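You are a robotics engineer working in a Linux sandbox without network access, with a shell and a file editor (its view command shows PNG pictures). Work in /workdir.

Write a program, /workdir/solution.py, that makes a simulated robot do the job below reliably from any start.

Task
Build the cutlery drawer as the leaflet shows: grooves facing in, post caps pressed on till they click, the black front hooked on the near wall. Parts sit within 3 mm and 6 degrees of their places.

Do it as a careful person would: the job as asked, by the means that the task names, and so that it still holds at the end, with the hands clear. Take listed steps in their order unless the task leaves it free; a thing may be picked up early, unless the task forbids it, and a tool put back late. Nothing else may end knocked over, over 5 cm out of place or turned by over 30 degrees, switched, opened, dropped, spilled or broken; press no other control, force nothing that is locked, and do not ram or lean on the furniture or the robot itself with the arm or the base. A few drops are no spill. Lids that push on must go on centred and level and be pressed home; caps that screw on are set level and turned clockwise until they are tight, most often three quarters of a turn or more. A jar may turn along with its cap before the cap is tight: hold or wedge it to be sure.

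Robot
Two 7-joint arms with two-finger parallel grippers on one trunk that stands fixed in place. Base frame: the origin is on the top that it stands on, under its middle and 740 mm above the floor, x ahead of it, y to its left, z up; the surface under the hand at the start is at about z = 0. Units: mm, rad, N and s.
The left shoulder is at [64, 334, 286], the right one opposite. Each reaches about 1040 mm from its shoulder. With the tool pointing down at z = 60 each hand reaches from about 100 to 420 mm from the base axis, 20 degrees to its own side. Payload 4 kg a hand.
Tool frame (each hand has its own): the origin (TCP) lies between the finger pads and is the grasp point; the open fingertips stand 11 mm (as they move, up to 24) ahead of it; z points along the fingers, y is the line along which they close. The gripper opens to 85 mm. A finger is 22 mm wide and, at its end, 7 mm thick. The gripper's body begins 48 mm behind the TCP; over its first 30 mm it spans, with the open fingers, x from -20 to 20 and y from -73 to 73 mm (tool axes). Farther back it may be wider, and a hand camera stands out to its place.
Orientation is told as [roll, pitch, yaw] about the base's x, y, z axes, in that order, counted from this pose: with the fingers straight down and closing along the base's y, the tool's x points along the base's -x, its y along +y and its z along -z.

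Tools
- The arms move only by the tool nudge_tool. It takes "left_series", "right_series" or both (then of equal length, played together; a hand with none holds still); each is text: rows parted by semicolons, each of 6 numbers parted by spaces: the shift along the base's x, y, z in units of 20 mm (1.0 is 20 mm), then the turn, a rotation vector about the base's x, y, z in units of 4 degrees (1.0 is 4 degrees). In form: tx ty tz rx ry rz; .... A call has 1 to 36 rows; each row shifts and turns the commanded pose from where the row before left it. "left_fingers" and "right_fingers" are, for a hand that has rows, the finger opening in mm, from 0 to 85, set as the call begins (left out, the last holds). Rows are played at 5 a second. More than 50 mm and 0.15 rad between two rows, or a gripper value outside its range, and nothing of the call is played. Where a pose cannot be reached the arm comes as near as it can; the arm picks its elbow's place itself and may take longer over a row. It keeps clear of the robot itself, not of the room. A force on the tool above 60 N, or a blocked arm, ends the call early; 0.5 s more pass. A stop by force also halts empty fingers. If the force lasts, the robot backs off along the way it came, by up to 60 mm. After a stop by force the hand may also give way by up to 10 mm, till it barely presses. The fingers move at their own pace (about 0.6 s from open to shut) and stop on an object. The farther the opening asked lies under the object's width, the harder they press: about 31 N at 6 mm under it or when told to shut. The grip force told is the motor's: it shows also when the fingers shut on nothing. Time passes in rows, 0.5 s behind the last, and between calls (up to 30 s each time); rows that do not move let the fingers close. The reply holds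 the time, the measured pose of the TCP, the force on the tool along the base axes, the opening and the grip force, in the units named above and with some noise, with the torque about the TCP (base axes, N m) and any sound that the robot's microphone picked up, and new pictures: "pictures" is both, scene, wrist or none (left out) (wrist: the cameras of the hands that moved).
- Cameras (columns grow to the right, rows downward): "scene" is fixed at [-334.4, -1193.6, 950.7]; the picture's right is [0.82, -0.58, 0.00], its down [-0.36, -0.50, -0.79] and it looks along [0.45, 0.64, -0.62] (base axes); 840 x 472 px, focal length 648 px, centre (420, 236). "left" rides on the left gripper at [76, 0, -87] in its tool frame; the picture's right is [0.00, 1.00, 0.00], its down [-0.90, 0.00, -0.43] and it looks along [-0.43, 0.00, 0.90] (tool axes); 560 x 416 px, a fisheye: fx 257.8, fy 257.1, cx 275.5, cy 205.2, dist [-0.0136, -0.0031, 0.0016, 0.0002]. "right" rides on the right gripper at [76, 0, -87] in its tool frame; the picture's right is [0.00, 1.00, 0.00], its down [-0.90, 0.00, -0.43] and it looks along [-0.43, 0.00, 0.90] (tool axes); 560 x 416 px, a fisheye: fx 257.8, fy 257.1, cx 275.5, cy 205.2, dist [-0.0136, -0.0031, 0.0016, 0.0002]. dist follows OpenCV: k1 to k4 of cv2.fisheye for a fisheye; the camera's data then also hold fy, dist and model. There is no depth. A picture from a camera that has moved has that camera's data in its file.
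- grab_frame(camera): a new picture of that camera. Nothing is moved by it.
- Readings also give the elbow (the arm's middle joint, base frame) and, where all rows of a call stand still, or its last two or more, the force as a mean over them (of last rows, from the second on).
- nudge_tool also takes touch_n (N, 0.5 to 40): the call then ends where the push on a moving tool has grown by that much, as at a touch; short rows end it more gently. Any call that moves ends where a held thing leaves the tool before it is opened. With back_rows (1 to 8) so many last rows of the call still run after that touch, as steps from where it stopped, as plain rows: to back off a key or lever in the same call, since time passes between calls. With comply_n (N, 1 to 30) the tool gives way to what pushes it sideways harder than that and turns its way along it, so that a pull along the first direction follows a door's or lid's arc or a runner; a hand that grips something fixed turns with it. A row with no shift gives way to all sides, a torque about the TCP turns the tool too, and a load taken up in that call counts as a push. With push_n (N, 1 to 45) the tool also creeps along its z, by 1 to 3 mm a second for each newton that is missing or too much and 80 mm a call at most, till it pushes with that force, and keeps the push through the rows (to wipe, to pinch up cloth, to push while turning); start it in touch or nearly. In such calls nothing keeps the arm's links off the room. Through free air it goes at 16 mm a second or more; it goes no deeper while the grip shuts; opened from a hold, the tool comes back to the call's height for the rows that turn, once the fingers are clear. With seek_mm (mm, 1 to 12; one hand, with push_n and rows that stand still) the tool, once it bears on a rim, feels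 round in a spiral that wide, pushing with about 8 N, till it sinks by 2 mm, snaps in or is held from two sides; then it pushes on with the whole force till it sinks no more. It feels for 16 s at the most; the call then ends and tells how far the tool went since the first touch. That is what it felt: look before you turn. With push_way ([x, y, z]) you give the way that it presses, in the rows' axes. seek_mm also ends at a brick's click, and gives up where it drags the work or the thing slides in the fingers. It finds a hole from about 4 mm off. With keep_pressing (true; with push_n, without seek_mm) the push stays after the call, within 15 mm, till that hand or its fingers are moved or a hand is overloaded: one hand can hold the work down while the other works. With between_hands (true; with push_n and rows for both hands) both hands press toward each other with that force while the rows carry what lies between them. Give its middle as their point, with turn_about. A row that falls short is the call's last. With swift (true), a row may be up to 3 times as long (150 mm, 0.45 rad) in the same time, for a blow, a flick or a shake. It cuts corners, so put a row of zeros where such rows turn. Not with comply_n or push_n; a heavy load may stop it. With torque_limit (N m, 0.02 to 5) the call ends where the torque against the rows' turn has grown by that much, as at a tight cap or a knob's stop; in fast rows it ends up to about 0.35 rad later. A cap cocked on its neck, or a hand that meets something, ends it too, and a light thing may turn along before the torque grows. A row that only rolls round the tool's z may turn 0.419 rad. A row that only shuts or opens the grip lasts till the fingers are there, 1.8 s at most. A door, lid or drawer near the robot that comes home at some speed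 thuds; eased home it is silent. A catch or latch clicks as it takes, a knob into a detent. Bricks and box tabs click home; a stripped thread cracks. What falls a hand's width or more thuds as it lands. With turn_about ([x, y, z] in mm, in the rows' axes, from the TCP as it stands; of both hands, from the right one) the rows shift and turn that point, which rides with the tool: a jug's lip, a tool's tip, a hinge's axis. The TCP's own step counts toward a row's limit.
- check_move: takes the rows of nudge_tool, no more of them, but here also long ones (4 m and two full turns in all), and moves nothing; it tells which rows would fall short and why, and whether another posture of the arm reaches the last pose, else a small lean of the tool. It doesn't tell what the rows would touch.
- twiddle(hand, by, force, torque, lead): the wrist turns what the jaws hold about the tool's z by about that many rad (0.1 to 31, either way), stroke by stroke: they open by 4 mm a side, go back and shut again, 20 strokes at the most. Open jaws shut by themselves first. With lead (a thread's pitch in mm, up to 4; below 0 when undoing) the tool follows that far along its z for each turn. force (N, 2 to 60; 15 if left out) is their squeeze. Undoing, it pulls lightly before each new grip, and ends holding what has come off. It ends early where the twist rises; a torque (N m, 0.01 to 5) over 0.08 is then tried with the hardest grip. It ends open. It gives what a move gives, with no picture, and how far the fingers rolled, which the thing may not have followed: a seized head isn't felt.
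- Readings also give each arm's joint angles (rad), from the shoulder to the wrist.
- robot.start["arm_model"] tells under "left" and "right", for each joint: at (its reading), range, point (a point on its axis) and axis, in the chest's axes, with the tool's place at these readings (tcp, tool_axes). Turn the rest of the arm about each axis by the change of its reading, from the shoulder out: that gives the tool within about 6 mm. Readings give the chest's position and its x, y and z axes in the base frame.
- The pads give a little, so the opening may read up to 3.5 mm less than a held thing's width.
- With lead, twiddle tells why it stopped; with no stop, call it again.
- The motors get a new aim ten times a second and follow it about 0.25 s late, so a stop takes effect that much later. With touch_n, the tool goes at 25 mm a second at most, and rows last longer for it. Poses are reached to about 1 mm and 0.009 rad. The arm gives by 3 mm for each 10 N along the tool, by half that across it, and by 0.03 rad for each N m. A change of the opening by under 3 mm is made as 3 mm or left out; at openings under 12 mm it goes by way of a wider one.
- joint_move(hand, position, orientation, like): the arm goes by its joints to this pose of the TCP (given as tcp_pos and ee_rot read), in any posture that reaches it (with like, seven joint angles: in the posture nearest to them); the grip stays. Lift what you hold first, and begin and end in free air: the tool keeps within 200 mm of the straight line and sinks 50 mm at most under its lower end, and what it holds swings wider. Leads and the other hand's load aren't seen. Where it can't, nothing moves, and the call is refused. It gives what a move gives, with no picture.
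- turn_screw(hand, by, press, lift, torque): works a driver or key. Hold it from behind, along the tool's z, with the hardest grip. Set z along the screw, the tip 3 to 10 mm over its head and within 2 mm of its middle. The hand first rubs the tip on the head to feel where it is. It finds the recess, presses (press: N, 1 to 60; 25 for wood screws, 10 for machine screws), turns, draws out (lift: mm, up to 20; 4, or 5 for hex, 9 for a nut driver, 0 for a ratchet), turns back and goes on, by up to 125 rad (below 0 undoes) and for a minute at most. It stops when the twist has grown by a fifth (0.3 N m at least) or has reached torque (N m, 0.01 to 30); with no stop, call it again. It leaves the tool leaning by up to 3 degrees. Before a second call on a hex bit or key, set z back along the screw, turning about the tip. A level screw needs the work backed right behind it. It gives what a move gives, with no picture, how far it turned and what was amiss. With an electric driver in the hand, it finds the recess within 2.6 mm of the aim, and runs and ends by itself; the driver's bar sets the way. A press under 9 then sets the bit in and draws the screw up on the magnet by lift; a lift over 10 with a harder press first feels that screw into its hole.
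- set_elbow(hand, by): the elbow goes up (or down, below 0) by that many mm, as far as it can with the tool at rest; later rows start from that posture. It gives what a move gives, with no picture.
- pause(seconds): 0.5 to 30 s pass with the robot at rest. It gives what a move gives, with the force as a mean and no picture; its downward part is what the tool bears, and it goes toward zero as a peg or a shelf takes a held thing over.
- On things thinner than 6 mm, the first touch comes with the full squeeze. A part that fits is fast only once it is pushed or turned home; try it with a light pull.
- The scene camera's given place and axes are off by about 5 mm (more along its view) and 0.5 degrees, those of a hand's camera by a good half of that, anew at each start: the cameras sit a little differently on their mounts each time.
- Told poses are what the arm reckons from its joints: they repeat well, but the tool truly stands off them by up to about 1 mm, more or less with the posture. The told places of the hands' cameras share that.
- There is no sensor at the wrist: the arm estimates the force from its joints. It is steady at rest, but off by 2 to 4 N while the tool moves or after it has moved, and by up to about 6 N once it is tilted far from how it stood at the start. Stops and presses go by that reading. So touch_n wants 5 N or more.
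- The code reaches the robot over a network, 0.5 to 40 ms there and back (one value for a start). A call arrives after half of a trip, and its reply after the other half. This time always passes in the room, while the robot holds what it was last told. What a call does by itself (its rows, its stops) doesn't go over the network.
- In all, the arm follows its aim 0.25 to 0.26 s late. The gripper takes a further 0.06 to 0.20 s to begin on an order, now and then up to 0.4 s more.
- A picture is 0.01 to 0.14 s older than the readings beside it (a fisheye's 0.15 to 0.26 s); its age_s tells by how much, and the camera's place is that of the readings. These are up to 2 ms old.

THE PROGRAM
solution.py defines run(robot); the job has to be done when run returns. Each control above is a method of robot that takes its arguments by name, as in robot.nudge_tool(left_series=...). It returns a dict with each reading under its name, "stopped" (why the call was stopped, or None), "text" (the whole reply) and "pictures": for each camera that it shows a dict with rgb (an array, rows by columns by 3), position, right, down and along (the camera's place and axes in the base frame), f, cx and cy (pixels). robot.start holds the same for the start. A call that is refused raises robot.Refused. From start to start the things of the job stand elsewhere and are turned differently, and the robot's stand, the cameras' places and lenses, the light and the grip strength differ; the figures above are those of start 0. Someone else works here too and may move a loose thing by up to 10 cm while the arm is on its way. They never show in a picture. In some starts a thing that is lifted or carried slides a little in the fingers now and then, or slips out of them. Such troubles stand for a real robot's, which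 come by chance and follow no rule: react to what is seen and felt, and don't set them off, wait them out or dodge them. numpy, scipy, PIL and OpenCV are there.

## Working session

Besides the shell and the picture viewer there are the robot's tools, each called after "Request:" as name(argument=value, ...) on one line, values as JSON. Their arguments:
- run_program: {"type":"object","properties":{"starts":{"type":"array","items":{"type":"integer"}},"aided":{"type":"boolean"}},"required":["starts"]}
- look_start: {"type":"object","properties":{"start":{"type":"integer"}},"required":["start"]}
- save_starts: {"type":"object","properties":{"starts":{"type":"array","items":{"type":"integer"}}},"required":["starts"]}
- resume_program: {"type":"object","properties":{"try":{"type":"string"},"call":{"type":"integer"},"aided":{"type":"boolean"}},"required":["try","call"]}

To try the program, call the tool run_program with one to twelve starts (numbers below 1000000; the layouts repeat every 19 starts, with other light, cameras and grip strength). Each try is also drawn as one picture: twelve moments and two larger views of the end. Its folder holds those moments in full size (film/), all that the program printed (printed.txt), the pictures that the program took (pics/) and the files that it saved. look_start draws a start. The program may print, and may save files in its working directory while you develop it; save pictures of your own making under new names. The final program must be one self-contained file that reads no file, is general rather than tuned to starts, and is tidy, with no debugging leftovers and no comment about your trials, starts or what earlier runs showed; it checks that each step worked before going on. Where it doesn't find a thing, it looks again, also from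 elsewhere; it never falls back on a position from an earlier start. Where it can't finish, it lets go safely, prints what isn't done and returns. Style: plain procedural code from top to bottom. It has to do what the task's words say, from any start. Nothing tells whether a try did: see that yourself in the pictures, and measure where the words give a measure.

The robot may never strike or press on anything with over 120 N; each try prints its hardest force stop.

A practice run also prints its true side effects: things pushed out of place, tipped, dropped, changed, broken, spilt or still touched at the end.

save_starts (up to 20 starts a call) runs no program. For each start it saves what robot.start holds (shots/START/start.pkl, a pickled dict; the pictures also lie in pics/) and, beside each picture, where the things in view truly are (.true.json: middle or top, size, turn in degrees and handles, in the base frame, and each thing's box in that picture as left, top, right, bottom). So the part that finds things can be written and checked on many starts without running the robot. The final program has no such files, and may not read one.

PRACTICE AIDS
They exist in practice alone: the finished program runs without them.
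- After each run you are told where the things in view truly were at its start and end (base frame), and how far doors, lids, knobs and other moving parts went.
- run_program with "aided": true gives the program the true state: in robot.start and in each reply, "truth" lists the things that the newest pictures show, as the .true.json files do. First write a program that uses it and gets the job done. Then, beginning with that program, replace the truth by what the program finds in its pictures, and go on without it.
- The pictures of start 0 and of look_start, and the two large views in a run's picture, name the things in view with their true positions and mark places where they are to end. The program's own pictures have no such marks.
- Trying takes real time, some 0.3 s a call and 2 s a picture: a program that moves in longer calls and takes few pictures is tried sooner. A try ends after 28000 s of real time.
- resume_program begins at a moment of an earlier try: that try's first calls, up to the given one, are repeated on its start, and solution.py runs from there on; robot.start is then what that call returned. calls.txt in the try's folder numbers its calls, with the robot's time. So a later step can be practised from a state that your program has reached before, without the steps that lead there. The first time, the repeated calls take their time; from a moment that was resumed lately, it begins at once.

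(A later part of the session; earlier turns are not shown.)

Request:
run_program(starts=[66,67,68,69,70,71,72,73,74,75,76,77], aided=true)

```text
start 66: the program ran to its end; ended at 1463 s after 716 calls; force stops 0; side effects: none; picture: runs/019_start66/film.png
truly, at the start (base frame, mm): long drawer wall middle [340.0, 495.0, 34.0], turned -90.0 degrees; short drawer wall middle [310.0, -30.0, 34.0], turned 180.0 degrees; drawer bin middle [448.0, -88.0, 28.0], turned 1.0 degrees; long drawer wall middle [395.0, 495.0, 34.0], turned -90.0 degrees; short drawer wall middle [310.0, -74.0, 34.0], turned 180.0 degrees; drawer bin middle [460.0, -310.0, 28.0], turned 167.0 degrees; long divider middle [450.0, 495.0, 25.0], turned -90.0 degrees; cross divider middle [310.0, -118.0, 25.0], turned 0.0 degrees; cross divider middle [310.0, -162.0, 25.0], turned 0.0 degrees; cross divider middle [310.0, -206.0, 25.0], turned 0.0 degrees; hook-on drawer front middle [262.0, 495.0, 44.0], turned -90.0 degrees; post cap middle [161.0, 169.0, 8.0], turned -54.0 degrees; post cap middle [235.0, 280.0, 8.0], turned -95.0 degrees; post cap middle [245.0, 85.0, 8.0], turned -60.0 degrees; post cap middle [183.0, 56.0, 8.0], turned 136.0 degrees; side sprayer middle [473.0, 800.0, 73.0], turned -90.0 degrees
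truly, at the end (base frame, mm): long drawer wall middle [299.0, 171.0, 42.0], turned 90.0 degrees; short drawer wall middle [390.0, 40.0, 42.0], turned -180.0 degrees; drawer bin middle [347.0, 203.0, 40.0], turned 90.0 degrees; long drawer wall middle [480.0, 170.0, 42.0], turned -90.0 degrees; short drawer wall middle [389.0, 300.0, 42.0], turned 0.0 degrees; drawer bin middle [435.0, 139.0, 40.0], turned -90.0 degrees; long divider middle [389.0, 170.0, 33.0], turned -90.0 degrees; cross divider middle [389.0, 234.0, 33.0], turned 0.0 degrees; cross divider middle [389.0, 171.0, 33.0], turned -180.0 degrees; cross divider middle [390.0, 106.0, 33.0], turned 0.0 degrees; hook-on drawer front middle [262.0, 495.0, 44.0], turned -90.0 degrees; post cap middle [479.0, 40.0, 80.0], turned -84.0 degrees; post cap middle [343.0, 189.0, 28.0], turned 4.0 degrees; post cap middle [-10.0, 188.0, 12.0], turned -16.0 degrees; post cap middle [479.0, 300.0, 80.0], turned -165.0 degrees; trim bell middle [250.0, 825.0, 17.0], turned -90.0 degrees
time is up

start 67: the program ran to its end; ended at 1213 s after 607 calls; force stops 0; side effects: none; picture: runs/019_start67/film.png
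truly, at the start (base frame, mm): long drawer wall middle [340.0, 495.0, 34.0], turned -90.0 degrees; short drawer wall middle [310.0, -30.0, 34.0], turned 180.0 degrees; drawer bin middle [375.0, -308.0, 28.0], turned -91.0 degrees; long drawer wall middle [395.0, 495.0, 34.0], turned -90.0 degrees; short drawer wall middle [310.0, -74.0, 34.0], turned 180.0 degrees; drawer bin middle [462.0, -172.0, 28.0], turned -52.0 degrees; long divider middle [450.0, 495.0, 25.0], turned -90.0 degrees; cross divider middle [310.0, -118.0, 25.0], turned 0.0 degrees; cross divider middle [310.0, -162.0, 25.0], turned 0.0 degrees; cross divider middle [310.0, -206.0, 25.0], turned 0.0 degrees; hook-on drawer front middle [262.0, 495.0, 44.0], turned -90.0 degrees; post cap middle [137.0, 142.0, 8.0], turned -5.0 degrees; post cap middle [236.0, 276.0, 8.0], turned -84.0 degrees; post cap middle [185.0, 169.0, 8.0], turned -104.0 degrees; post cap middle [247.0, 190.0, 8.0], turned -104.0 degrees; drawer bottom middle [390.0, 170.0, 40.0], turned -90.0 degrees
truly, at the end (base frame, mm): long drawer wall middle [300.0, 171.0, 42.0], turned 90.0 degrees; short drawer wall middle [390.0, 40.0, 42.0], turned 180.0 degrees; drawer bin middle [375.0, -308.0, 28.0], turned -91.0 degrees; long drawer wall middle [481.0, 168.0, 42.0], turned -90.0 degrees; short drawer wall middle [391.0, 300.0, 42.0], turned 0.0 degrees; drawer bin middle [155.0, -90.0, 28.0], turned -180.0 degrees; long divider middle [391.0, 170.0, 33.0], turned -90.0 degrees; cross divider middle [391.0, 234.0, 33.0], turned -1.0 degrees; cross divider middle [390.0, 106.0, 33.0], turned -1.0 degrees; cross divider middle [390.0, 170.0, 33.0], turned 179.0 degrees; hook-on drawer front middle [262.0, 495.0, 44.0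], turned -90.0 degrees; post cap middle [137.0, 142.0, 8.0], turned -5.0 degrees; post cap middle [236.0, 276.0, 8.0], turned -84.0 degrees; post cap middle [185.0, 169.0, 8.0], turned -104.0 degrees; post cap middle [247.0, 190.0, 8.0], turned -104.0 degrees; side sprayer middle [473.0, 800.0, 73.0], turned -90.0 degrees
Not done: the right hand did not get there (it fell short)

start 68: the program ran to its end; ended at 1153 s after 572 calls; force stops 0; side effects: dr bin is still touched; picture: runs/019_start68/film.png
truly, at the start (base frame, mm): long drawer wall middle [340.0, 495.0, 34.0], turned -90.0 degrees; short drawer wall middle [310.0, -30.0, 34.0], turned 180.0 degrees; drawer bin middle [472.0, -185.0, 28.0], turned 9.0 degrees; long drawer wall middle [395.0, 495.0, 34.0], turned -90.0 degrees; short drawer wall middle [310.0, -74.0, 34.0], turned 180.0 degrees; drawer bin middle [387.0, -320.0, 28.0], turned -179.0 degrees; long divider middle [450.0, 495.0, 25.0], turned -90.0 degrees; cross divider middle [310.0, -118.0, 25.0], turned 0.0 degrees; cross divider middle [310.0, -162.0, 25.0], turned 0.0 degrees; cross divider middle [310.0, -206.0, 25.0], turned 0.0 degrees; hook-on drawer front middle [262.0, 495.0, 44.0], turned -90.0 degrees; post cap middle [178.0, 145.0, 8.0], turned -99.0 degrees; post cap middle [242.0, 233.0, 8.0], turned -143.0 degrees; post cap middle [251.0, 129.0, 8.0], turned -76.0 degrees; post cap middle [214.0, 63.0, 8.0], turned -129.0 degrees; drawer leaflet middle [633.0, 410.0, 133.0], turned -86.0 degrees
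truly, at the end (base frame, mm): long drawer wall middle [301.0, 172.0, 42.0], turned 90.0 degrees; short drawer wall middle [392.0, 41.0, 42.0], turned 180.0 degrees; drawer bin middle [374.0, 5.0, 158.0], turned 109.0 degrees; long drawer wall middle [481.0, 172.0, 42.0], turned -90.0 degrees; short drawer wall middle [391.0, 301.0, 42.0], turned 0.0 degrees; drawer bin middle [347.0, 203.0, 40.0], turned -90.0 degrees; long divider middle [392.0, 172.0, 33.0], turned -90.0 degrees; cross divider middle [392.0, 172.0, 33.0], turned -180.0 degrees; cross divider middle [391.0, 236.0, 33.0], turned 0.0 degrees; cross divider middle [393.0, 109.0, 62.0], turned 1.0 degrees; hook-on drawer front middle [262.0, 495.0, 44.0], turned -90.0 degrees; post cap middle [178.0, 145.0, 8.0], turned -99.0 degrees; post cap middle [242.0, 233.0, 8.0], turned -143.0 degrees; post cap middle [251.0, 129.0, 8.0], turned -76.0 degrees; post cap middle [214.0, 63.0, 8.0], turned -129.0 degrees; drawer bottom middle [391.0, 171.0, 40.0], turned -90.0 degrees
Not done: the other hand did not get hold of the bin

start 69: the program ran to its end; ended at 1451 s after 714 calls; force stops 0; side effects: dr bin is still touched; dr cross is still touched; picture: runs/019_start69/film.png
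truly, at the start (base frame, mm): long drawer wall middle [340.0, 495.0, 34.0], turned -90.0 degrees; short drawer wall middle [310.0, -30.0, 34.0], turned 180.0 degrees; drawer bin middle [464.0, -142.0, 28.0], turned -84.0 degrees; long drawer wall middle [394.0, 460.0, 34.0], turned -90.0 degrees; short drawer wall middle [310.0, -74.0, 34.0], turned 180.0 degrees; drawer bin middle [448.0, -282.0, 28.0], turned -180.0 degrees; long divider middle [450.0, 495.0, 25.0], turned -90.0 degrees; cross divider middle [310.0, -118.0, 25.0], turned 0.0 degrees; cross divider middle [310.0, -162.0, 25.0], turned 0.0 degrees; cross divider middle [310.0, -206.0, 25.0], turned 0.0 degrees; hook-on drawer front middle [262.0, 495.0, 44.0], turned -90.0 degrees; post cap middle [161.0, 238.0, 8.0], turned -84.0 degrees; post cap middle [239.0, 241.0, 8.0], turned 156.0 degrees; post cap middle [189.0, 178.0, 8.0], turned -96.0 degrees; post cap middle [213.0, 37.0, 8.0], turned -101.0 degrees; drawer bottom middle [390.0, 170.0, 40.0], turned -90.0 degrees
truly, at the end (base frame, mm): long drawer wall middle [300.0, 169.0, 42.0], turned 90.0 degrees; short drawer wall middle [390.0, 39.0, 42.0], turned -180.0 degrees; drawer bin middle [347.0, 201.0, 40.0], turned -89.0 degrees; long drawer wall middle [481.0, 168.0, 42.0], turned -90.0 degrees; short drawer wall middle [389.0, 300.0, 42.0], turned 0.0 degrees; drawer bin middle [435.0, 138.0, 88.0], turned 90.0 degrees; long divider middle [390.0, 168.0, 33.0], turned -90.0 degrees; cross divider middle [390.0, 169.0, 33.0], turned 180.0 degrees; cross divider middle [390.0, 233.0, 33.0], turned 0.0 degrees; cross divider middle [394.0, 104.0, 62.0], turned -1.0 degrees; hook-on drawer front middle [262.0, 495.0, 44.0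], turned -90.0 degrees; post cap middle [161.0, 238.0, 8.0], turned -84.0 degrees; post cap middle [239.0, 241.0, 8.0], turned 156.0 degrees; post cap middle [189.0, 178.0, 8.0], turned -96.0 degrees; post cap middle [213.0, 37.0, 8.0], turned -101.0 degrees; drawer bottom middle [391.0, 169.0, 40.0], turned -90.0 degrees
time is up

start 70: the program ran to its end; ended at 1268 s after 667 calls; force stops 0; side effects: dr short is still touched; picture: runs/019_start70/film.png
truly, at the start (base frame, mm): long drawer wall middle [340.0, 495.0, 34.0], turned -90.0 degrees; short drawer wall middle [310.0, -30.0, 34.0], turned 180.0 degrees; drawer bin middle [462.0, -76.0, 28.0], turned 19.0 degrees; long drawer wall middle [395.0, 495.0, 34.0], turned -90.0 degrees; short drawer wall middle [310.0, -74.0, 34.0], turned 180.0 degrees; drawer bin middle [346.0, -304.0, 28.0], turned 165.0 degrees; long divider middle [450.0, 495.0, 25.0], turned -90.0 degrees; cross divider middle [310.0, -118.0, 25.0], turned 0.0 degrees; cross divider middle [310.0, -162.0, 25.0], turned 0.0 degrees; cross divider middle [310.0, -206.0, 25.0], turned 0.0 degrees; hook-on drawer front middle [262.0, 495.0, 44.0], turned -90.0 degrees; post cap middle [193.0, 260.0, 8.0], turned -90.0 degrees; post cap middle [171.0, 165.0, 8.0], turned -93.0 degrees; post cap middle [242.0, 152.0, 8.0], turned -122.0 degrees; post cap middle [260.0, 219.0, 8.0], turned -4.0 degrees; drawer bottom middle [390.0, 170.0, 40.0], turned -90.0 degrees
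truly, at the end (base frame, mm): long drawer wall middle [301.0, 171.0, 42.0], turned 90.0 degrees; short drawer wall middle [157.0, 561.0, 30.0], turned -90.0 degrees; drawer bin middle [462.0, -76.0, 28.0], turned 19.0 degrees; long drawer wall middle [481.0, 169.0, 42.0], turned -90.0 degrees; short drawer wall middle [390.0, 316.0, 135.0], turned -180.0 degrees; drawer bin middle [346.0, -304.0, 28.0], turned 165.0 degrees; long divider middle [450.0, 495.0, 25.0], turned -90.0 degrees; cross divider middle [156.0, -24.0, 21.0], turned -90.0 degrees; cross divider middle [310.0, -162.0, 25.0], turned 0.0 degrees; cross divider middle [310.0, -206.0, 25.0], turned 0.0 degrees; hook-on drawer front middle [262.0, 495.0, 44.0], turned -90.0 degrees; post cap middle [193.0, 260.0, 8.0], turned -90.0 degrees; post cap middle [171.0, 165.0, 8.0], turned -93.0 degrees; post cap middle [242.0, 152.0, 8.0], turned -122.0 degrees; post cap middle [260.0, 219.0, 8.0], turned -4.0 degrees; drawer bottom middle [391.0, 170.0, 40.0], turned -90.0 degrees
Not done: the short wall has slid in the fingers

start 71: the program ran to its end; ended at 1451 s after 716 calls; force stops 0; side effects: none; picture: runs/019_start71/film.png
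truly, at the start (base frame, mm): long drawer wall middle [340.0, 495.0, 34.0], turned -90.0 degrees; short drawer wall middle [310.0, -30.0, 34.0], turned 180.0 degrees; drawer bin middle [464.0, -33.0, 28.0], turned 12.0 degrees; long drawer wall middle [395.0, 495.0, 34.0], turned -90.0 degrees; short drawer wall middle [310.0, -74.0, 34.0], turned 180.0 degrees; drawer bin middle [465.0, -249.0, 28.0], turned 111.0 degrees; long divider middle [450.0, 495.0, 25.0], turned -90.0 degrees; cross divider middle [310.0, -118.0, 25.0], turned 0.0 degrees; cross divider middle [310.0, -162.0, 25.0], turned 0.0 degrees; cross divider middle [310.0, -206.0, 25.0], turned 0.0 degrees; hook-on drawer front middle [262.0, 495.0, 44.0], turned -90.0 degrees; post cap middle [249.0, 251.0, 8.0], turned 123.0 degrees; post cap middle [189.0, 267.0, 8.0], turned -90.0 degrees; post cap middle [220.0, 162.0, 8.0], turned 25.0 degrees; post cap middle [230.0, 90.0, 8.0], turned -97.0 degrees; drawer bottom middle [390.0, 170.0, 40.0], turned -90.0 degrees
truly, at the end (base frame, mm): long drawer wall middle [300.0, 170.0, 42.0], turned 90.0 degrees; short drawer wall middle [390.0, 39.0, 42.0], turned 180.0 degrees; drawer bin middle [347.0, 201.0, 40.0], turned 90.0 degrees; long drawer wall middle [481.0, 169.0, 42.0], turned -90.0 degrees; short drawer wall middle [391.0, 299.0, 42.0], turned 0.0 degrees; drawer bin middle [435.0, 139.0, 40.0], turned 90.0 degrees; long divider middle [391.0, 169.0, 33.0], turned -90.0 degrees; cross divider middle [391.0, 233.0, 33.0], turned 0.0 degrees; cross divider middle [391.0, 169.0, 33.0], turned 180.0 degrees; cross divider middle [391.0, 105.0, 33.0], turned 0.0 degrees; hook-on drawer front middle [262.0, 495.0, 44.0], turned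 -90.0 degrees; post cap middle [300.0, 299.0, 80.0], turned 123.0 degrees; post cap middle [300.0, 39.0, 80.0], turned -168.0 degrees; post cap middle [480.0, 39.0, 80.0], turned -8.0 degrees; post cap middle [369.0, 147.0, 20.0], turned -151.0 degrees; side sprayer middle [473.0, 800.0, 73.0], turned -90.0 degrees
solution.py:1546: RuntimeWarning: invalid value encountered in arcsin
  trace("fit", np.round(middle_of(part)), np.round(np.arcsin(part.at[2, :3]) / DEG), round(found.mean(), 2), len(found), colour, unevenness(form, part.at, views), sunk, lowest(form, part.at), part.score)
time is up

start 72: the program ran to its end; ended at 1451 s after 718 calls; force stops 0; side effects: none; picture: runs/019_start72/film.png
truly, at the start (base frame, mm): long drawer wall middle [289.0, 77.0, 34.0], turned -89.0 degrees; short drawer wall middle [260.0, -480.0, 34.0], turned 180.0 degrees; drawer bin middle [399.0, -510.0, 28.0], turned 11.0 degrees; long drawer wall middle [345.0, 45.0, 34.0], turned -90.0 degrees; short drawer wall middle [260.0, -524.0, 34.0], turned 180.0 degrees; drawer bin middle [256.0, -790.0, 28.0], turned 1.0 degrees; long divider middle [400.0, 45.0, 25.0], turned -90.0 degrees; cross divider middle [260.0, -568.0, 25.0], turned 0.0 degrees; cross divider middle [260.0, -612.0, 25.0], turned 0.0 degrees; cross divider middle [260.0, -656.0, 25.0], turned 0.0 degrees; hook-on drawer front middle [212.0, 45.0, 44.0], turned -90.0 degrees; post cap middle [125.0, -190.0, 8.0], turned 103.0 degrees; post cap middle [199.0, -155.0, 8.0], turned 52.0 degrees; post cap middle [189.0, -210.0, 8.0], turned -100.0 degrees; post cap middle [167.0, -315.0, 8.0], turned -95.0 degrees; drawer leaflet middle [573.0, 3.0, 133.0], turned -95.0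 degrees
truly, at the end (base frame, mm): long drawer wall middle [430.0, -280.0, 42.0], turned -90.0 degrees; short drawer wall middle [341.0, -150.0, 42.0], turned 0.0 degrees; drawer bin middle [385.0, -311.0, 40.0], turned -90.0 degrees; long drawer wall middle [250.0, -279.0, 42.0], turned 90.0 degrees; short drawer wall middle [339.0, -410.0, 42.0], turned 180.0 degrees; drawer bin middle [297.0, -248.0, 40.0], turned 90.0 degrees; long divider middle [340.0, -280.0, 33.0], turned -90.0 degrees; cross divider middle [340.0, -279.0, 33.0], turned 0.0 degrees; cross divider middle [340.0, -344.0, 33.0], turned 0.0 degrees; cross divider middle [340.0, -215.0, 33.0], turned -1.0 degrees; hook-on drawer front middle [212.0, 45.0, 44.0], turned -90.0 degrees; post cap middle [125.0, -190.0, 8.0], turned 103.0 degrees; post cap middle [199.0, -155.0, 8.0], turned 52.0 degrees; post cap middle [430.0, -150.0, 80.0], turned -35.0 degrees; post cap middle [421.0, 174.0, 8.0], turned -125.0 degrees; side sprayer middle [423.0, 350.0, 73.0], turned -90.0 degrees
time is up

start 73: the program ran to its end; ended at 1452 s after 662 calls; force stops 0; side effects: none; picture: runs/019_start73/film.png
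truly, at the start (base frame, mm): long drawer wall middle [340.0, 495.0, 34.0], turned -90.0 degrees; short drawer wall middle [310.0, -30.0, 34.0], turned 180.0 degrees; drawer bin middle [465.0, -97.0, 28.0], turned 104.0 degrees; long drawer wall middle [505.0, 517.0, 30.0], turned -89.0 degrees; short drawer wall middle [310.0, -74.0, 34.0], turned 180.0 degrees; drawer bin middle [448.0, -201.0, 28.0], turned 11.0 degrees; long divider middle [450.0, 495.0, 25.0], turned -90.0 degrees; cross divider middle [310.0, -118.0, 25.0], turned 0.0 degrees; cross divider middle [310.0, -162.0, 25.0], turned 0.0 degrees; cross divider middle [310.0, -206.0, 25.0], turned 0.0 degrees; hook-on drawer front middle [262.0, 495.0, 44.0], turned -90.0 degrees; post cap middle [172.0, 246.0, 8.0], turned 3.0 degrees; post cap middle [167.0, 183.0, 8.0], turned -116.0 degrees; post cap middle [198.0, 130.0, 8.0], turned -112.0 degrees; post cap middle [257.0, 29.0, 8.0], turned 84.0 degrees; drawer bottom middle [390.0, 170.0, 40.0], turned -90.0 degrees
truly, at the end (base frame, mm): long drawer wall middle [300.0, 170.0, 42.0], turned 90.0 degrees; short drawer wall middle [391.0, 40.0, 42.0], turned -180.0 degrees; drawer bin middle [348.0, 201.0, 40.0], turned 90.0 degrees; long drawer wall middle [480.0, 170.0, 42.0], turned -90.0 degrees; short drawer wall middle [391.0, 300.0, 42.0], turned 0.0 degrees; drawer bin middle [435.0, 139.0, 40.0], turned 90.0 degrees; long divider middle [390.0, 170.0, 33.0], turned -90.0 degrees; cross divider middle [390.0, 234.0, 33.0], turned 0.0 degrees; cross divider middle [390.0, 170.0, 33.0], turned -180.0 degrees; cross divider middle [390.0, 106.0, 33.0], turned 0.0 degrees; hook-on drawer front middle [262.0, 495.0, 44.0], turned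 -90.0 degrees; post cap middle [480.0, 40.0, 80.0], turned -25.0 degrees; post cap middle [300.0, 40.0, 80.0], turned -77.0 degrees; post cap middle [480.0, 300.0, 80.0], turned -56.0 degrees; post cap middle [300.0, 300.0, 80.0], turned -127.0 degrees; trim bell middle [250.0, 825.0, 17.0], turned -90.0 degrees
time is up

start 74: the program ran to its end; ended at 1451 s after 699 calls; force stops 0; side effects: none; picture: runs/019_start74/film.png
truly, at the start (base frame, mm): long drawer wall middle [340.0, 495.0, 34.0], turned -90.0 degrees; short drawer wall middle [310.0, -30.0, 34.0], turned 180.0 degrees; drawer bin middle [122.0, 74.0, 28.0], turned -18.0 degrees; long drawer wall middle [395.0, 495.0, 34.0], turned -90.0 degrees; short drawer wall middle [310.0, -74.0, 34.0], turned 180.0 degrees; drawer bin middle [452.0, -292.0, 28.0], turned -74.0 degrees; long divider middle [450.0, 495.0, 25.0], turned -90.0 degrees; cross divider middle [310.0, -118.0, 25.0], turned 0.0 degrees; cross divider middle [310.0, -162.0, 25.0], turned 0.0 degrees; cross divider middle [310.0, -206.0, 25.0], turned 0.0 degrees; hook-on drawer front middle [262.0, 495.0, 44.0], turned -90.0 degrees; post cap middle [223.0, 282.0, 8.0], turned 40.0 degrees; post cap middle [215.0, 230.0, 8.0], turned -7.0 degrees; post cap middle [256.0, 138.0, 8.0], turned -107.0 degrees; post cap middle [216.0, 84.0, 8.0], turned -68.0 degrees; side sprayer middle [473.0, 800.0, 73.0], turned -90.0 degrees
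truly, at the end (base frame, mm): long drawer wall middle [300.0, 170.0, 42.0], turned 90.0 degrees; short drawer wall middle [388.0, 39.0, 42.0], turned 180.0 degrees; drawer bin middle [347.0, 201.0, 40.0], turned -90.0 degrees; long drawer wall middle [480.0, 169.0, 42.0], turned -90.0 degrees; short drawer wall middle [390.0, 299.0, 42.0], turned 0.0 degrees; drawer bin middle [434.0, 138.0, 40.0], turned -90.0 degrees; long divider middle [390.0, 169.0, 33.0], turned -90.0 degrees; cross divider middle [390.0, 170.0, 33.0], turned 180.0 degrees; cross divider middle [390.0, 233.0, 33.0], turned -1.0 degrees; hook-on drawer front middle [262.0, 495.0, 44.0], turned -90.0 degrees; post cap middle [480.0, 39.0, 80.0], turned 7.0 degrees; post cap middle [480.0, 299.0, 80.0], turned -77.0 degrees; post cap middle [300.0, 40.0, 80.0], turned -75.0 degrees; drawer bottom middle [390.0, 169.0, 40.0], turned -90.0 degrees; drawer leaflet middle [632.0, 463.0, 133.0], turned -89.0 degrees; trim bell middle [250.0, 825.0, 17.0], turned -90.0 degrees
time is up

start 75: the program ran to its end; ended at 1456 s after 714 calls; force stops 0; side effects: none; picture: runs/019_start75/film.png
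truly, at the start (base frame, mm): long drawer wall middle [290.0, 45.0, 34.0], turned -90.0 degrees; short drawer wall middle [260.0, -480.0, 34.0], turned 180.0 degrees; drawer bin middle [414.0, -518.0, 28.0], turned 13.0 degrees; long drawer wall middle [345.0, 45.0, 34.0], turned -90.0 degrees; short drawer wall middle [260.0, -524.0, 34.0], turned 180.0 degrees; drawer bin middle [408.0, -734.0, 28.0], turned -149.0 degrees; long divider middle [400.0, 45.0, 25.0], turned -90.0 degrees; cross divider middle [260.0, -568.0, 25.0], turned 0.0 degrees; cross divider middle [260.0, -612.0, 25.0], turned 0.0 degrees; cross divider middle [260.0, -656.0, 25.0], turned 0.0 degrees; hook-on drawer front middle [212.0, 45.0, 44.0], turned -90.0 degrees; post cap middle [154.0, -163.0, 8.0], turned -162.0 degrees; post cap middle [202.0, -158.0, 8.0], turned -86.0 degrees; post cap middle [162.0, -265.0, 8.0], turned 36.0 degrees; post cap middle [150.0, -328.0, 8.0], turned -76.0 degrees; drawer leaflet middle [584.0, -20.0, 133.0], turned -90.0 degrees
truly, at the end (base frame, mm): long drawer wall middle [430.0, -279.0, 42.0], turned -90.0 degrees; short drawer wall middle [340.0, -150.0, 42.0], turned 0.0 degrees; drawer bin middle [384.0, -312.0, 40.0], turned 90.0 degrees; long drawer wall middle [249.0, -280.0, 42.0], turned 90.0 degrees; short drawer wall middle [339.0, -410.0, 42.0], turned -180.0 degrees; drawer bin middle [297.0, -248.0, 40.0], turned -90.0 degrees; long divider middle [340.0, -279.0, 33.0], turned -90.0 degrees; cross divider middle [340.0, -215.0, 33.0], turned 0.0 degrees; cross divider middle [340.0, -344.0, 33.0], turned 0.0 degrees; cross divider middle [340.0, -279.0, 33.0], turned 0.0 degrees; hook-on drawer front middle [161.0, -54.0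, 27.0], turned -78.0 degrees; post cap middle [250.0, -410.0, 80.0], turned 135.0 degrees; post cap middle [430.0, -410.0, 80.0], turned -145.0 degrees; post cap middle [249.0, -150.0, 80.0], turned 15.0 degrees; post cap middle [429.0, -150.0, 80.0], turned -17.0 degrees; gooseneck spout middle [425.0, 489.0, 95.0], turned 0.0 degrees
time is up

start 76: the program ran to its end; ended at 1450 s after 673 calls; force stops 0; side effects: none; picture: runs/019_start76/film.png
truly, at the start (base frame, mm): long drawer wall middle [290.0, 45.0, 34.0], turned -90.0 degrees; short drawer wall middle [260.0, -480.0, 34.0], turned 180.0 degrees; drawer bin middle [404.0, -544.0, 28.0], turned 1.0 degrees; long drawer wall middle [345.0, 45.0, 34.0], turned -90.0 degrees; short drawer wall middle [260.0, -524.0, 34.0], turned 180.0 degrees; drawer bin middle [316.0, -754.0, 28.0], turned -170.0 degrees; long divider middle [400.0, 45.0, 25.0], turned -90.0 degrees; cross divider middle [260.0, -568.0, 25.0], turned 0.0 degrees; cross divider middle [260.0, -612.0, 25.0], turned 0.0 degrees; cross divider middle [260.0, -656.0, 25.0], turned 0.0 degrees; hook-on drawer front middle [212.0, 45.0, 44.0], turned -90.0 degrees; post cap middle [183.0, -135.0, 8.0], turned -37.0 degrees; post cap middle [167.0, -263.0, 8.0], turned -142.0 degrees; post cap middle [129.0, -199.0, 8.0], turned -96.0 degrees; post cap middle [155.0, -422.0, 8.0], turned -99.0 degrees; drawer leaflet middle [602.0, -77.0, 133.0], turned -91.0 degrees
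truly, at the end (base frame, mm): long drawer wall middle [430.0, -280.0, 42.0], turned -90.0 degrees; short drawer wall middle [341.0, -149.0, 42.0], turned 0.0 degrees; drawer bin middle [385.0, -312.0, 40.0], turned 90.0 degrees; long drawer wall middle [249.0, -279.0, 42.0], turned 90.0 degrees; short drawer wall middle [340.0, -410.0, 42.0], turned 180.0 degrees; drawer bin middle [297.0, -247.0, 40.0], turned -90.0 degrees; long divider middle [340.0, -279.0, 33.0], turned -90.0 degrees; cross divider middle [340.0, -344.0, 33.0], turned -1.0 degrees; cross divider middle [341.0, -280.0, 33.0], turned 0.0 degrees; cross divider middle [341.0, -215.0, 33.0], turned -1.0 degrees; hook-on drawer front middle [212.0, 45.0, 44.0], turned -90.0 degrees; post cap middle [286.0, -257.0, 24.0], turned -34.0 degrees; post cap middle [430.0, -410.0, 80.0], turned 135.0 degrees; post cap middle [430.0, -150.0, 80.0], turned -37.0 degrees; post cap middle [250.0, -149.0, 80.0], turned -10.0 degrees; drawer leaflet middle [602.0, -77.0, 133.0], turned -91.0 degrees
time is up

start 77: the program ran to its end; ended at 1451 s after 719 calls; force stops 0; side effects: none; picture: runs/019_start77/film.png
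truly, at the start (base frame, mm): long drawer wall middle [340.0, 495.0, 34.0], turned -90.0 degrees; short drawer wall middle [310.0, -30.0, 34.0], turned 180.0 degrees; drawer bin middle [274.0, -301.0, 28.0], turned 138.0 degrees; long drawer wall middle [395.0, 495.0, 34.0], turned -90.0 degrees; short drawer wall middle [310.0, -74.0, 34.0], turned 180.0 degrees; drawer bin middle [441.0, -243.0, 28.0], turned 180.0 degrees; long divider middle [450.0, 495.0, 25.0], turned -90.0 degrees; cross divider middle [310.0, -118.0, 25.0], turned 0.0 degrees; cross divider middle [310.0, -162.0, 25.0], turned 0.0 degrees; cross divider middle [310.0, -206.0, 25.0], turned 0.0 degrees; hook-on drawer front middle [262.0, 495.0, 44.0], turned -90.0 degrees; post cap middle [219.0, 272.0, 8.0], turned -124.0 degrees; post cap middle [186.0, 219.0, 8.0], turned -121.0 degrees; post cap middle [162.0, 147.0, 8.0], turned 109.0 degrees; post cap middle [223.0, 170.0, 8.0], turned 23.0 degrees; drawer leaflet middle [623.0, 412.0, 133.0], turned -94.0 degrees
truly, at the end (base frame, mm): long drawer wall middle [300.0, 170.0, 42.0], turned 90.0 degrees; short drawer wall middle [390.0, 40.0, 42.0], turned -180.0 degrees; drawer bin middle [345.0, 201.0, 40.0], turned -90.0 degrees; long drawer wall middle [481.0, 171.0, 42.0], turned -90.0 degrees; short drawer wall middle [390.0, 301.0, 42.0], turned 0.0 degrees; drawer bin middle [435.0, 139.0, 40.0], turned -90.0 degrees; long divider middle [390.0, 170.0, 33.0], turned -90.0 degrees; cross divider middle [389.0, 170.0, 33.0], turned -180.0 degrees; cross divider middle [390.0, 234.0, 33.0], turned 0.0 degrees; cross divider middle [390.0, 106.0, 33.0], turned 0.0 degrees; hook-on drawer front middle [262.0, 495.0, 44.0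], turned -90.0 degrees; post cap middle [480.0, 40.0, 80.0], turned -153.0 degrees; post cap middle [186.0, 220.0, 8.0], turned -105.0 degrees; post cap middle [480.0, 300.0, 80.0], turned -134.0 degrees; post cap middle [364.0, 84.0, 20.0], turned -17.0 degrees; side sprayer middle [473.0, 800.0, 73.0], turned -90.0 degrees
time is up
```

```bash
cd /workdir; cat dev/ev2.py | head -40; for s in 67 68 69 70; do echo "== $s"; python dev/ev2.py runs/019_start$s 2>&1 | cut -c1-260 | head -60; done
```

```text
import sys,re,glob
def sh(s): return re.sub(r'\s+',' ',s).replace('[ ','[').replace('. ',' ').replace('.]',']').replace('.0,',',').replace('.0]',']').replace(', ',' ').replace(' ]',']').strip()
AB={'long wall':'lw','short wall':'sw','long divider':'ld','cross divider':'cd','post cap':'pc','front':'f','bin':'b'}
for a in sys.argv[1:]:
  for d in sorted(glob.glob('/workdir/runs/%s*'%a)):
    out='--- '+d.split('/')[-1]; head=None; view=0
    for l in open(d+'/log.txt'):
        l=sh(l)
        for k,v in AB.items(): l=l.replace('the '+k,v).replace(k,v)
        w=l.split()
        if l.startswith('view'): view=w[1]
        elif l.startswith('====='): head='\n'+' '.join(w[1:3])+' t%d:'%float(w[3]); continue
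        e=None
        if l.startswith('# !MODE'): out+=' '+w[2]
        elif l.startswith('# !DROP'): e='DROP'
        elif l.startswith('# !'): e=l[2:]
        elif l.startswith('# TROUBLE') and 'on purpose' not in l: e='<<'+l[10:].split(';')[0][:110]+'>>'
        elif l.startswith('# located'):
            m=re.findall(r'-?\d+\.?\d*',l); C=[float(x) for x in m[:3]]; e='\n   v%s L %s[%d %d %d] (%s %s %s) s%s'%(view,w[2],*C,*m[3:7])
        elif l.startswith('# truly'):
            m=re.findall(r'-?\d+\.?\d*',l); e='T d[%d %d %d] t%s z%s-%s'%(*[round(C[k]-float(m[k])) for k in range(3)],m[3],m[-2],m[-1])
        elif l.startswith('# rescue'): e='R:%s %s%d'%(w[2],w[3][0],float(w[4]))
        elif l.startswith('# set down'): e='sd%.0f'%float(w[3])
        if e:
            if head: out+=head; head=None
            out+=' '+e
    print(out)
== 67
== 68
== 69
== 70
```

```bash
cd /workdir; python dev/ev2.py 019_start67 019_start68 019_start69 019_start70 | cut -c1-330
```

```text
--- 019_start67 end
5 cd t313: <<cd does not go into its place>> sd1
8 b t548: DROP 
   v49 L b[500 -156 36] (-1 -4 86) s0.75 
   v53 L b[503 -157 35] (-4 0 86) s0.72 
   v57 L b[374 -305 34] (-0 -3 87) s0.76 
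   v61 L b[372 -305 36] (-0 -5 85) s0.6 
   v65 L b[468 -140 70] (-13 -28 -59) s0.98 
   v69 L b[506 -154 39] (1 -88 -2) s1.12 T d[1 2 9] t2 z0-60 R:b r79 sd1 
   v73 L b[144 39 27] (-0 90 0) s1.08 T d[0 -1 -1] t90 z0-55 R:b l79 sd-1 
   v77 L b[154 -88 33] (2 -4 86) s0.8 
   v81 L b[153 -89 34] (-1 -6 84) s0.89 
   v89 L b[152 -87 34] (-0 5 85) s0.84 
   v93 L b[153 -89 33] (-1 -4 86) s0.86 
   v97 L b[372 -308 33] (-5 -2 84) s0.75 
   v101 L b[373 -309 34] (2 -4 85) s0.83 
   v105 L b[70 34 75] (89 -1 0) s0.1 
   v109 L b[138 -58 49] (26 -18 58) s0.32 T d[-17 32 22] t0 z0-56 R:b r55 <<the right hand did not get there (it fell short)>> T d[-17 32 22] t0 z0-56 <<no hand gets to a place to look from>> <<the right hand did not get there (it fell short)>> <<the right hand did not get there (it fell short)>> <<the right hand did not get the
--- 019_start68 end
9 b t537: <<b does not go into its place>> sd11 <<the right hand did not get there (it fell short)>> <<the right hand did not get there (it fell short)>> sd1 <<b does not go into its place>> sd9 <<the right hand did not get there (stopped in row 6 (right hand): the held thing left the tool>> 
   v55 L b[435 151 74] (0 -41 49) s0.84 
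   v59 L b[433 146 73] (-0 37 -53) s1.24 T d[-2 -1 2] t142 z33-111 R:b l79 sd2 
   v63 L b[450 -153 31] (0 90 -0) s1.13 T d[-2 2 3] t90 z0-55 R:b l56 R:b r55 sd1 
   v65 L b[424 -347 32] (3 -3 86) s0.97 T d[0 -1 4] t0 z0-56 R:b r55 <<b is not in the fingers>> 
   v70 L b[368 -416 29] (-2 -2 87) s1.06 T d[-2 1 2] t0 z0-56 <<the right hand did not get there (stopped in row 8 (right hand): the held thing left the tool>> T d[-50 -557 -62] t125 z36-147 <<no hand gets to a place to look from>> <<a b is missing>> T d[-50 -557 -62] t125 z36-147 <<no hand gets to a place to look from>> <<a b i
   v83 L b[417 141 93] (40 33 -32) s1.28 T d[-2 0 1] t125 z36-147 R:b l56 R:b r55 <<the other hand did not get hold of b>>
--- 019_start69 end
5 cd t304: <<cd does not go into its place>> sd-1
9 b t579: DROP 
   v52 L b[470 -313 28] (-0 -0 90) s1.23 T d[0 0 0] t0 z0-56 <<the right hand did not get there (stopped in row 6 (right hand): the held thing left the tool>> 
   v61 L b[355 140 59] (45 -45 -0) s1.21 T d[-1 0 1] t90 z12-107 R:b l56 R:b r55 sd-1 
   v65 L b[423 -349 27] (0 -0 90) s1.24 T d[-1 0 0] t0 z0-56 <<the right hand did not get there (stopped in row 7 (right hand): the held thing left the tool>> 
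   v74 L b[343 142 79] (-20 53 -30) s1.24 T d[0 0 1] t119 z29-128 R:b l56 R:b r55 sd-0 
   v78 L b[422 -350 28] (-0 -0 90) s1.26 T d[-1 0 0] t0 z0-56 <<the right hand did not get there (stopped in row 7 (right hand): the held thing left the tool>> 
   v87 L b[414 148 95] (-90 0 0) s1.2 T d[-1 1 1] t90 z54-133 R:b l55 R:b r55 sd-1 
   v91 L b[424 -350 27] (0 0 90) s1.23 T d[0 0 0] t0 z0-56 <<the right hand did not get there (stopped in row 7 (right hand): the held thing left the tool>> 
   v100 L b[354 77 85] (-15 43 43) s1.25 T d[-2 1 1] t47 z37-134 R:b l55 sd0 
   v104 L b[153 -89 28] (0 0 90) s1.25 T d[0 0 0] t0 z0-56 <<b does not go into its place>> sd0 <<b does not go into its place>> sd0 <<b does not go into its place>> sd0 <<b does not go into its place>> sd-0
--- 019_start70 end
0 lw t79: <<lw has slid in the fingers>> sd-0 <<lw has slid in the fingers>> sd7 <<lw has slid in the fingers>> sd-0
1 lw t263: <<lw has slid in the fingers>> sd6
2 sw t353: <<sw has slid in the fingers>> sd-0 <<sw has slid in the fingers>> sd6 <<sw has slid in the fingers>> sd19 <<sw has slid in the fingers>> sd0 <<sw has slid in the fingers>> sd-0 <<sw has slid in the fingers>> <<the left hand did not get there (stopped in row 4 (left hand): the held thing left the tool>> 
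   v68 L sw[365 163 41] (0 -1 89) s1.21 T d[1 -1 -1] t0 z12-72 R:sw r10 sd-1 
   v72 L sw[314 -74 34] (0 0 90) s1.2 T d[0 1 0] t0 z4-64 <<sw has slid in the fingers>> sd-0 <<sw is not in the fingers>> 
   v85 L sw[324 -79 21] (-0 90 0) s1.25 T d[0 1 0] t90 z16-26 R:cd l6 sd0 
   v89 L cd[155 -24 20] (-0 -0 90) s1.24 T d[0 0 0] t0 z0-42 
   v93 L sw[324 -78 21] (-0 90 -0) s1.27 T d[0 1 0] t90 z16-26 R:sw l10 sd-0 
   v97 L sw[157 560 29] (0 -0 90) s1.26 T d[0 -1 0] t0 z0-60 
   v101 L sw[324 -78 21] (0 90 -0) s1.29 T d[0 1 0] t90 z16-26 R:sw l60 R:sw r10 sd-1 
   v105 L sw[312 -74 33] (0 0 90) s1.15 T d[0 1 0] t180 z4-64 <<sw has slid in the fingers>> sd7 <<sw has slid in the fingers>> sd0 <<sw has slid in the fingers>>
```

```bash
cd /workdir; cat dev/lg.sh dev/sm.sh; awk '/===== 5 /,/===== 6 /' runs/019_start69/log.txt | sed 's/ J [-0-9. ]*//' | cut -c1-210 | head -70
```

```text
#!/bin/bash
# usage: lg.sh run [from-regex]
sed -n "/${2:-=====}/,\$p" /workdir/runs/$1/log.txt | cut -c1-${3:-230}
#!/bin/bash
# compact summary: one line per part
for r in "$@"; do echo "--- $r"; python - "$r" <<'PY'
import sys,re
out=''
for l in open('/workdir/runs/%s/log.txt'%sys.argv[1]):
    l=re.sub(r'\s+',' ',l.strip()).replace('[ ','[').replace(' ]',']')
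    if l.startswith('====='): out+='\n'+' '.join(l.split()[1:-2])+':'
    elif l.startswith('# shift'): out+=' sh'+l[8:]
    elif l.startswith('# sag'): out+=' sag'+l[6:]
    elif l.startswith('# pushed'): out+=' F'+l[9:].split(']')[0]+']'
    elif l.startswith('# lowered'):
        w=l.split()
        if w[2]=='0' or w[4]=='True': out+=' z%s:%.1f'%(w[2],float(w[3]))
    elif l.startswith('# pressed'): out+=' p'+l[10:]
    elif l.startswith('# built'):
        m=re.findall(r'-?\d+\.?\d*',l); out+=' B(%s %s %s|%s|%s)'%(m[0],m[1],m[2],m[4],m[7])
    elif l.startswith('# TROUBLE') or l.startswith('# LOST') or l.startswith('# !'): out+=' <<'+l[2:].replace('TROUBLE ','')+'>>'
print(out)
PY
done
===== 5 cross divider 304.7 cpu 24
  307.3 l 7 to [321.5 -20.3 169.9] err [-0.3 -0.1 -0.5] [ 0.3 -0.2 -0.1] F [0.8, -0.8, 1.6] M [0.03, 0.27, 0.01] w 45.1 E 97
# elbow [-84. -47.  16.]
  310.9 l 6 to [ 323.7 -205.5  144.2] err [-0.3  0.3 -0.7] [ 0.1 -0.2 -0.1] F [0.8, 1.3, 0.7] M [-0.19, 0.29, -0.04] w 45.1 E 28
  view 30 approach 
# near 0.69 0.91
# pre cross divider left [ 308.72 -205.5     3.99    0.      0.     -0.  ] [-20.8    0.   -45.69  -0.25   0.    -3.13] 6.0
  312.9 l 2 to [ 287.9 -205.4  109.7] err [ 0.3  0.2 -0.1] [-0.  -0.3  0.2] F [0.1, 0.3, -0.9] M [-0.11, -0.04, -0.08] w 26.3 E 29
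  313.8 l 2 to [ 287.9 -205.4   75.7] err [0.3 0.1 0. ] [-0.  -0.1  0.3] F [0.0, -0.5, -1.0] M [-0.03, 0.07, 0.1] w 26.3 E 29
  315.5 l 6 to [ 287.9 -205.4   49.7] err [ 0.6  0.5 -0.2] [-0.  -0.1  0.3] F [1.7, 0.6, -1.2] M [-0.2, 0.26, 0.12] w 26.3 E 29{'touch_n': 7} 
  317.0 l 3 to [ 287.9 -205.4   49.7] err [0.4 0.2 0. ] [-0.1 -0.1 -0.2] F [0.6, -0.5, -1.2] M [-0.1, 0.12, 0.12] w 5.9 E 30
  318.7 l 6 to [ 287.9 -205.4  149.7] err [0.2 0.2 0.2] [ 0.   0.  -0.2] F [0.7, -1.3, -0.9] M [0.14, 0.06, -0.01] w 5.9 E 29
  321.3 l 10 to [368.4 106.8 140.7] err [ 0.5  0.2 -0.2] [0.3 0.2 0. ] F [-0.5, 1.7, -1.4] M [-0.3, -0.03, 0.11] w 5.9 E 23
  view 31 take_aim true-est [ 1.3  0.1 -0. ] tilt 0 foot [95.0, 137.0]
# held [0.   0.04 0.  ] [0.   0.   0.15] 74 0.96
# shift 3.78
# sag 1.92
# drawer [-0.2 -0.2  0.3] [ 0.01  0.   -0.15] 1261 0.86 [-1.3 -0.1  0.2  0.5  0.1 -1.2 -0.4 -0.2]
  323.2 l 3 to [372.2 105.9 126.2] err [ 0.8 -0.2  0.3] [-0.1  0.1 -0.1] F [1.2, -0.5, -1.9] M [-0.08, 0.24, 0.16] w 5.9 E 24{'touch_n': 12} 
  338.0 l 69 to [372.2 105.9 108.3] err [0.6 0.2 1.9] [-0.2 -1.  -0.1] F [-1.9, -1.1, 2.2] M [-0.04, -0.48, -0.02] w 5.9 E 21
# pushed [-3.1 -0.6] -7.81
  339.8 l 6 to [371.2 105.9  82.7] err [ 1.8 -0.   2.8] [-0.2 -0.6  0. ] F [0.0, 0.1, 3.2] M [-0.16, -0.39, 0.09] w 5.9 E 20{'touch_n': 12} 
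  350.4 l 48 to [371.2 105.9  69.8] err [-0.2 -0.9  8.3] [-0.1 -0.1  0. ] F [-3.2, 2.1, 21.2] M [-0.08, 0.21, 0.0] w 5.9 E 16
# pushed [-3.2  2. ] -1.17
  351.5 l 2 to [370.3 105.9  61.7] err [ 0.7 -0.1 13.1] [-0.3  0.  -0.1] F [-0.2, -1.3, 0.0] M [0.04, 0.09, 0.04] w 5.9 E 17{'touch_n': 12} ['stopped in row 2 (left hand): the force on the tool changed by as mu
# lowered 0 16.5 False
# TROUBLE the cross divider does not go into its place
  354.4 l 12 to [371.  105.8 132.7] err [ 0.1 -0.5  0.3] [0.1 0.3 0. ] F [1.0, -0.1, -2.9] M [-0.1, 0.14, -0.25] w 5.9 E 26{'touch_n': 8} 
  356.9 l 9 to [ 292.1 -205.3  174.7] err [ 0.  -0.1 -0.9] [-0.1  0.4 -0.3] F [-0.6, -1.4, 0.4] M [0.1, 0.05, 0.0] w 5.9 E 33
  358.0 l 3 to [ 292.1 -205.3   99.7] err [-0.4  0.4 -0.4] [-0.1  0.3  0.2] F [0.8, -0.1, 0.9] M [-0.07, 0.21, 0.07] w 5.9 E 35
  360.1 l 8 to [ 292.1 -205.3   62.7] err [0.3 0.2 0.2] [ 0.1 -0.1  0.3] F [0.8, -0.4, 0.7] M [-0.15, 0.24, 0.17] w 5.9 E 34{'touch_n': 10} 
  370.7 l 48 to [ 292.1 -205.3   53.9] err [ 1.1 -0.   2. ] [-0.   0.3  0.2] F [2.0, 1.0, 5.3] M [-0.25, 0.48, 0.0] w 5.9 E 32
  371.4 l 1 to [ 292.1 -205.3   53.1] err [ 1.1 -0.   2.6] [-0.   0.2  0.2] F [2.5, 1.4, 6.0] M [-0.25, 0.47, -0.04] w 5.9 E 32{'touch_n': 12} 
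  372.9 l 5 to [ 292.1 -205.3   44.7] err [ 1.8 -0.3  3.9] [-0.1  0.2  0.3] F [3.4, 0.2, 9.3] M [-0.11, 0.54, 0.08] w 5.9 E 32{'touch_n': 10} 
# set down -1.17
  374.1 l 3 to [ 293.9 -205.6   48.6] err [-0.2 -0.2 -1.4] [-0.  0.  0.] F [-1.0, 0.0, -0.7] M [-0.12, -0.08, -0.14] w 25.9 E 32
  375.4 l 4 to [ 287.  -205.4   93.1] err [ 0.1 -0.  -0.6] [-0.1 -0.1  0. ] F [0.1, 1.5, -1.7] M [-0.2, 0.0, -0.22] w 25.9 E 34
  376.7 l 4 to [ 287.1 -205.4  130. ] err [-0.2  0.6 -0.5] [-0.  0.  0.] F [0.9, 0.4, -1.2] M [-0.1, 0.06, -0.1] w 25.9 E 35
  378.0 l 2 to [ 322.9 -205.5  144.2] err [-0.7 -0.1 -1.3] [0.1 0.5 0.1] F [1.1, 0.1, -0.4] M [-0.06, 0.25, -0.09] w 44.8 E 36
  view 32 approach 
# near 0.73 0.92
# pre cross divider left [ 315.38 -205.19    3.99    0.      0.      0.  ] [-20.8    0.   -45.69  -0.25   0.    -3.13] 6.0
  379.9 l 2 to [ 294.6 -205.2  109.7] err [0.2 0.4 0.4] [-0.1 -0.3  0.2] F [0.6, -0.7, -1.1] M [0.14, 0.04, -0.02] w 25.9 E 31
  380.8 l 2 to [ 294.6 -205.2   75.7] err [0.2 0.2 0.1] [ 0.  -0.2  0.1] F [0.3, -0.1, -0.9] M [-0.06, -0.03, 0.01] w 25.9 E 31
  382.5 l 6 to [ 294.6 -205.2   49.7] err [-0.1  0.7  0.1] [ 0.  -0.2  0.2] F [-0.2, -0.1, -0.3] M [-0.07, -0.06, 0.1] w 25.9 E 32{'touch_n': 7} 
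  384.0 l 3 to [ 294.6 -205.2   49.7] err [0.3 0.1 0.2] [ 0.  -0.2  0.2] F [0.0, 0.1, -0.2] M [-0.1, 0.04, -0.03] w 5.9 E 31
  385.7 l 6 to [ 294.6 -205.2  149.7] err [0.3 0.5 0.7] [ 0.  -0.2  0.2] F [-0.7, -0.2, -1.8] M [0.05, -0.14, -0.16] w 5.9 E 35
  388.2 l 10 to [368.4 106.8 140.9] err [-0.1  0.5 -0.1] [ 0.3 -0.1  0.2] F [0.5, -0.3, -0.4] M [0.04, 0.13, 0.07] w 5.9 E 26
  view 33 take_aim true-est [ 1.1 -0.4  0.5] tilt 0 foot [96.0, 138.0]
# held [0.   0.24 0.  ] [0.   0.   0.16] 81 0.95
# shift 3.79
# sag 1.71
# drawer [-0.3  0.1  0.2] [ 0.02  0.   -0.16] 1265 0.88 [-1.6 -0.1  0.1 -0.3  0.2 -1.1 -0.5 -0.4]
  390.4 l 4 to [371.6 105.9 126.1] err [0.6 0.4 0.4] [-0.2 -0.3  0.1] F [0.0, -1.2, 0.4] M [0.03, -0.14, 0.13] w 5.9 E 26{'touch_n': 12} 
  405.3 l 69 to [371.6 105.9 108.4] err [0.5 0.2 2.4] [-0.1 -0.5  0.3] F [-1.0, -1.1, 2.3] M [0.09, -0.27, 0.0] w 5.9 E 23
# pushed [-1.   0.1] -7.47
  407.0 l 6 to [371.6 105.9  82.6] err [1.5 0.1 2.7] [-0.1 -0.7  0.1] F [1.4, -1.6, 2.7] M [-0.03, -0.31, 0.13] w 5.9 E 20{'touch_n': 12} 
  417.6 l 48 to [371.6 105.9  69.9] err [-0.4 -0.8  8.5] [-0.2  0.   0.1] F [-4.2, 2.8, 25.6] M [0.04, 0.33, -0.06] w 5.9 E 23
# pushed [-5.6  4.4] -1.02
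  418.5 l 2 to [370.1 107.3  61.6] err [ 1.7 -1.9 10.4] [-0.5 -0.4  0.1] F [-1.6, -0.2, 27.5] M [0.3, 0.03, 0.02] w 5.9 E 20{'touch_n': 12} 
  420.1 l 5 to [370.1 107.3  53.4] err [ 2.1 -2.3 11.2] [-0.5 -0.4  0.1] F [-1.9, 1.0, 27.9] M [0.13, 0.0, 0.04] w 5.9 E 19{'touch_n': 10} 
# lowered 0 6.3 False
  421.2 l 3 to [372.2 105.   64.6] err [ 0.1  0.4 -1.9] [-0.1  0.5 -0.1] F [-1.2, 0.4, -0.1] M [-0.11, -0.12, -0.21] w 25.9 E 21
  422.3 l 3 to [372.2 105.  104.6] err [-0.3 -0.2 -1.2] [-0.1  0.5 -0.1] F [0.9, -1.2, -0.3] M [0.24, 0.17, -0.23] w 25.9 E 24
  424.4 l 8 to [406.8 194.3 200. ] err [-0.9  0.5 -1.2] [-0.1 -0.1  0.3] F [0.9, -0.9, -1.4] M [-0.07, 0.11, -0.09] w 85.1 E 10
  view 34 look_over 
# drawer [0.3 0.1 0.1] [ 0.01  0.   -0.14] 1326 0.9 [-0.8 -0.3  0.6 -0.1  0.3 -0.7 -0.3 -0.4]
# built [ 0.6 -0.3  3.6] [0.01 0.06 0.05] 122 0.74
===== 6 cross divider 425.1 cpu 26
```

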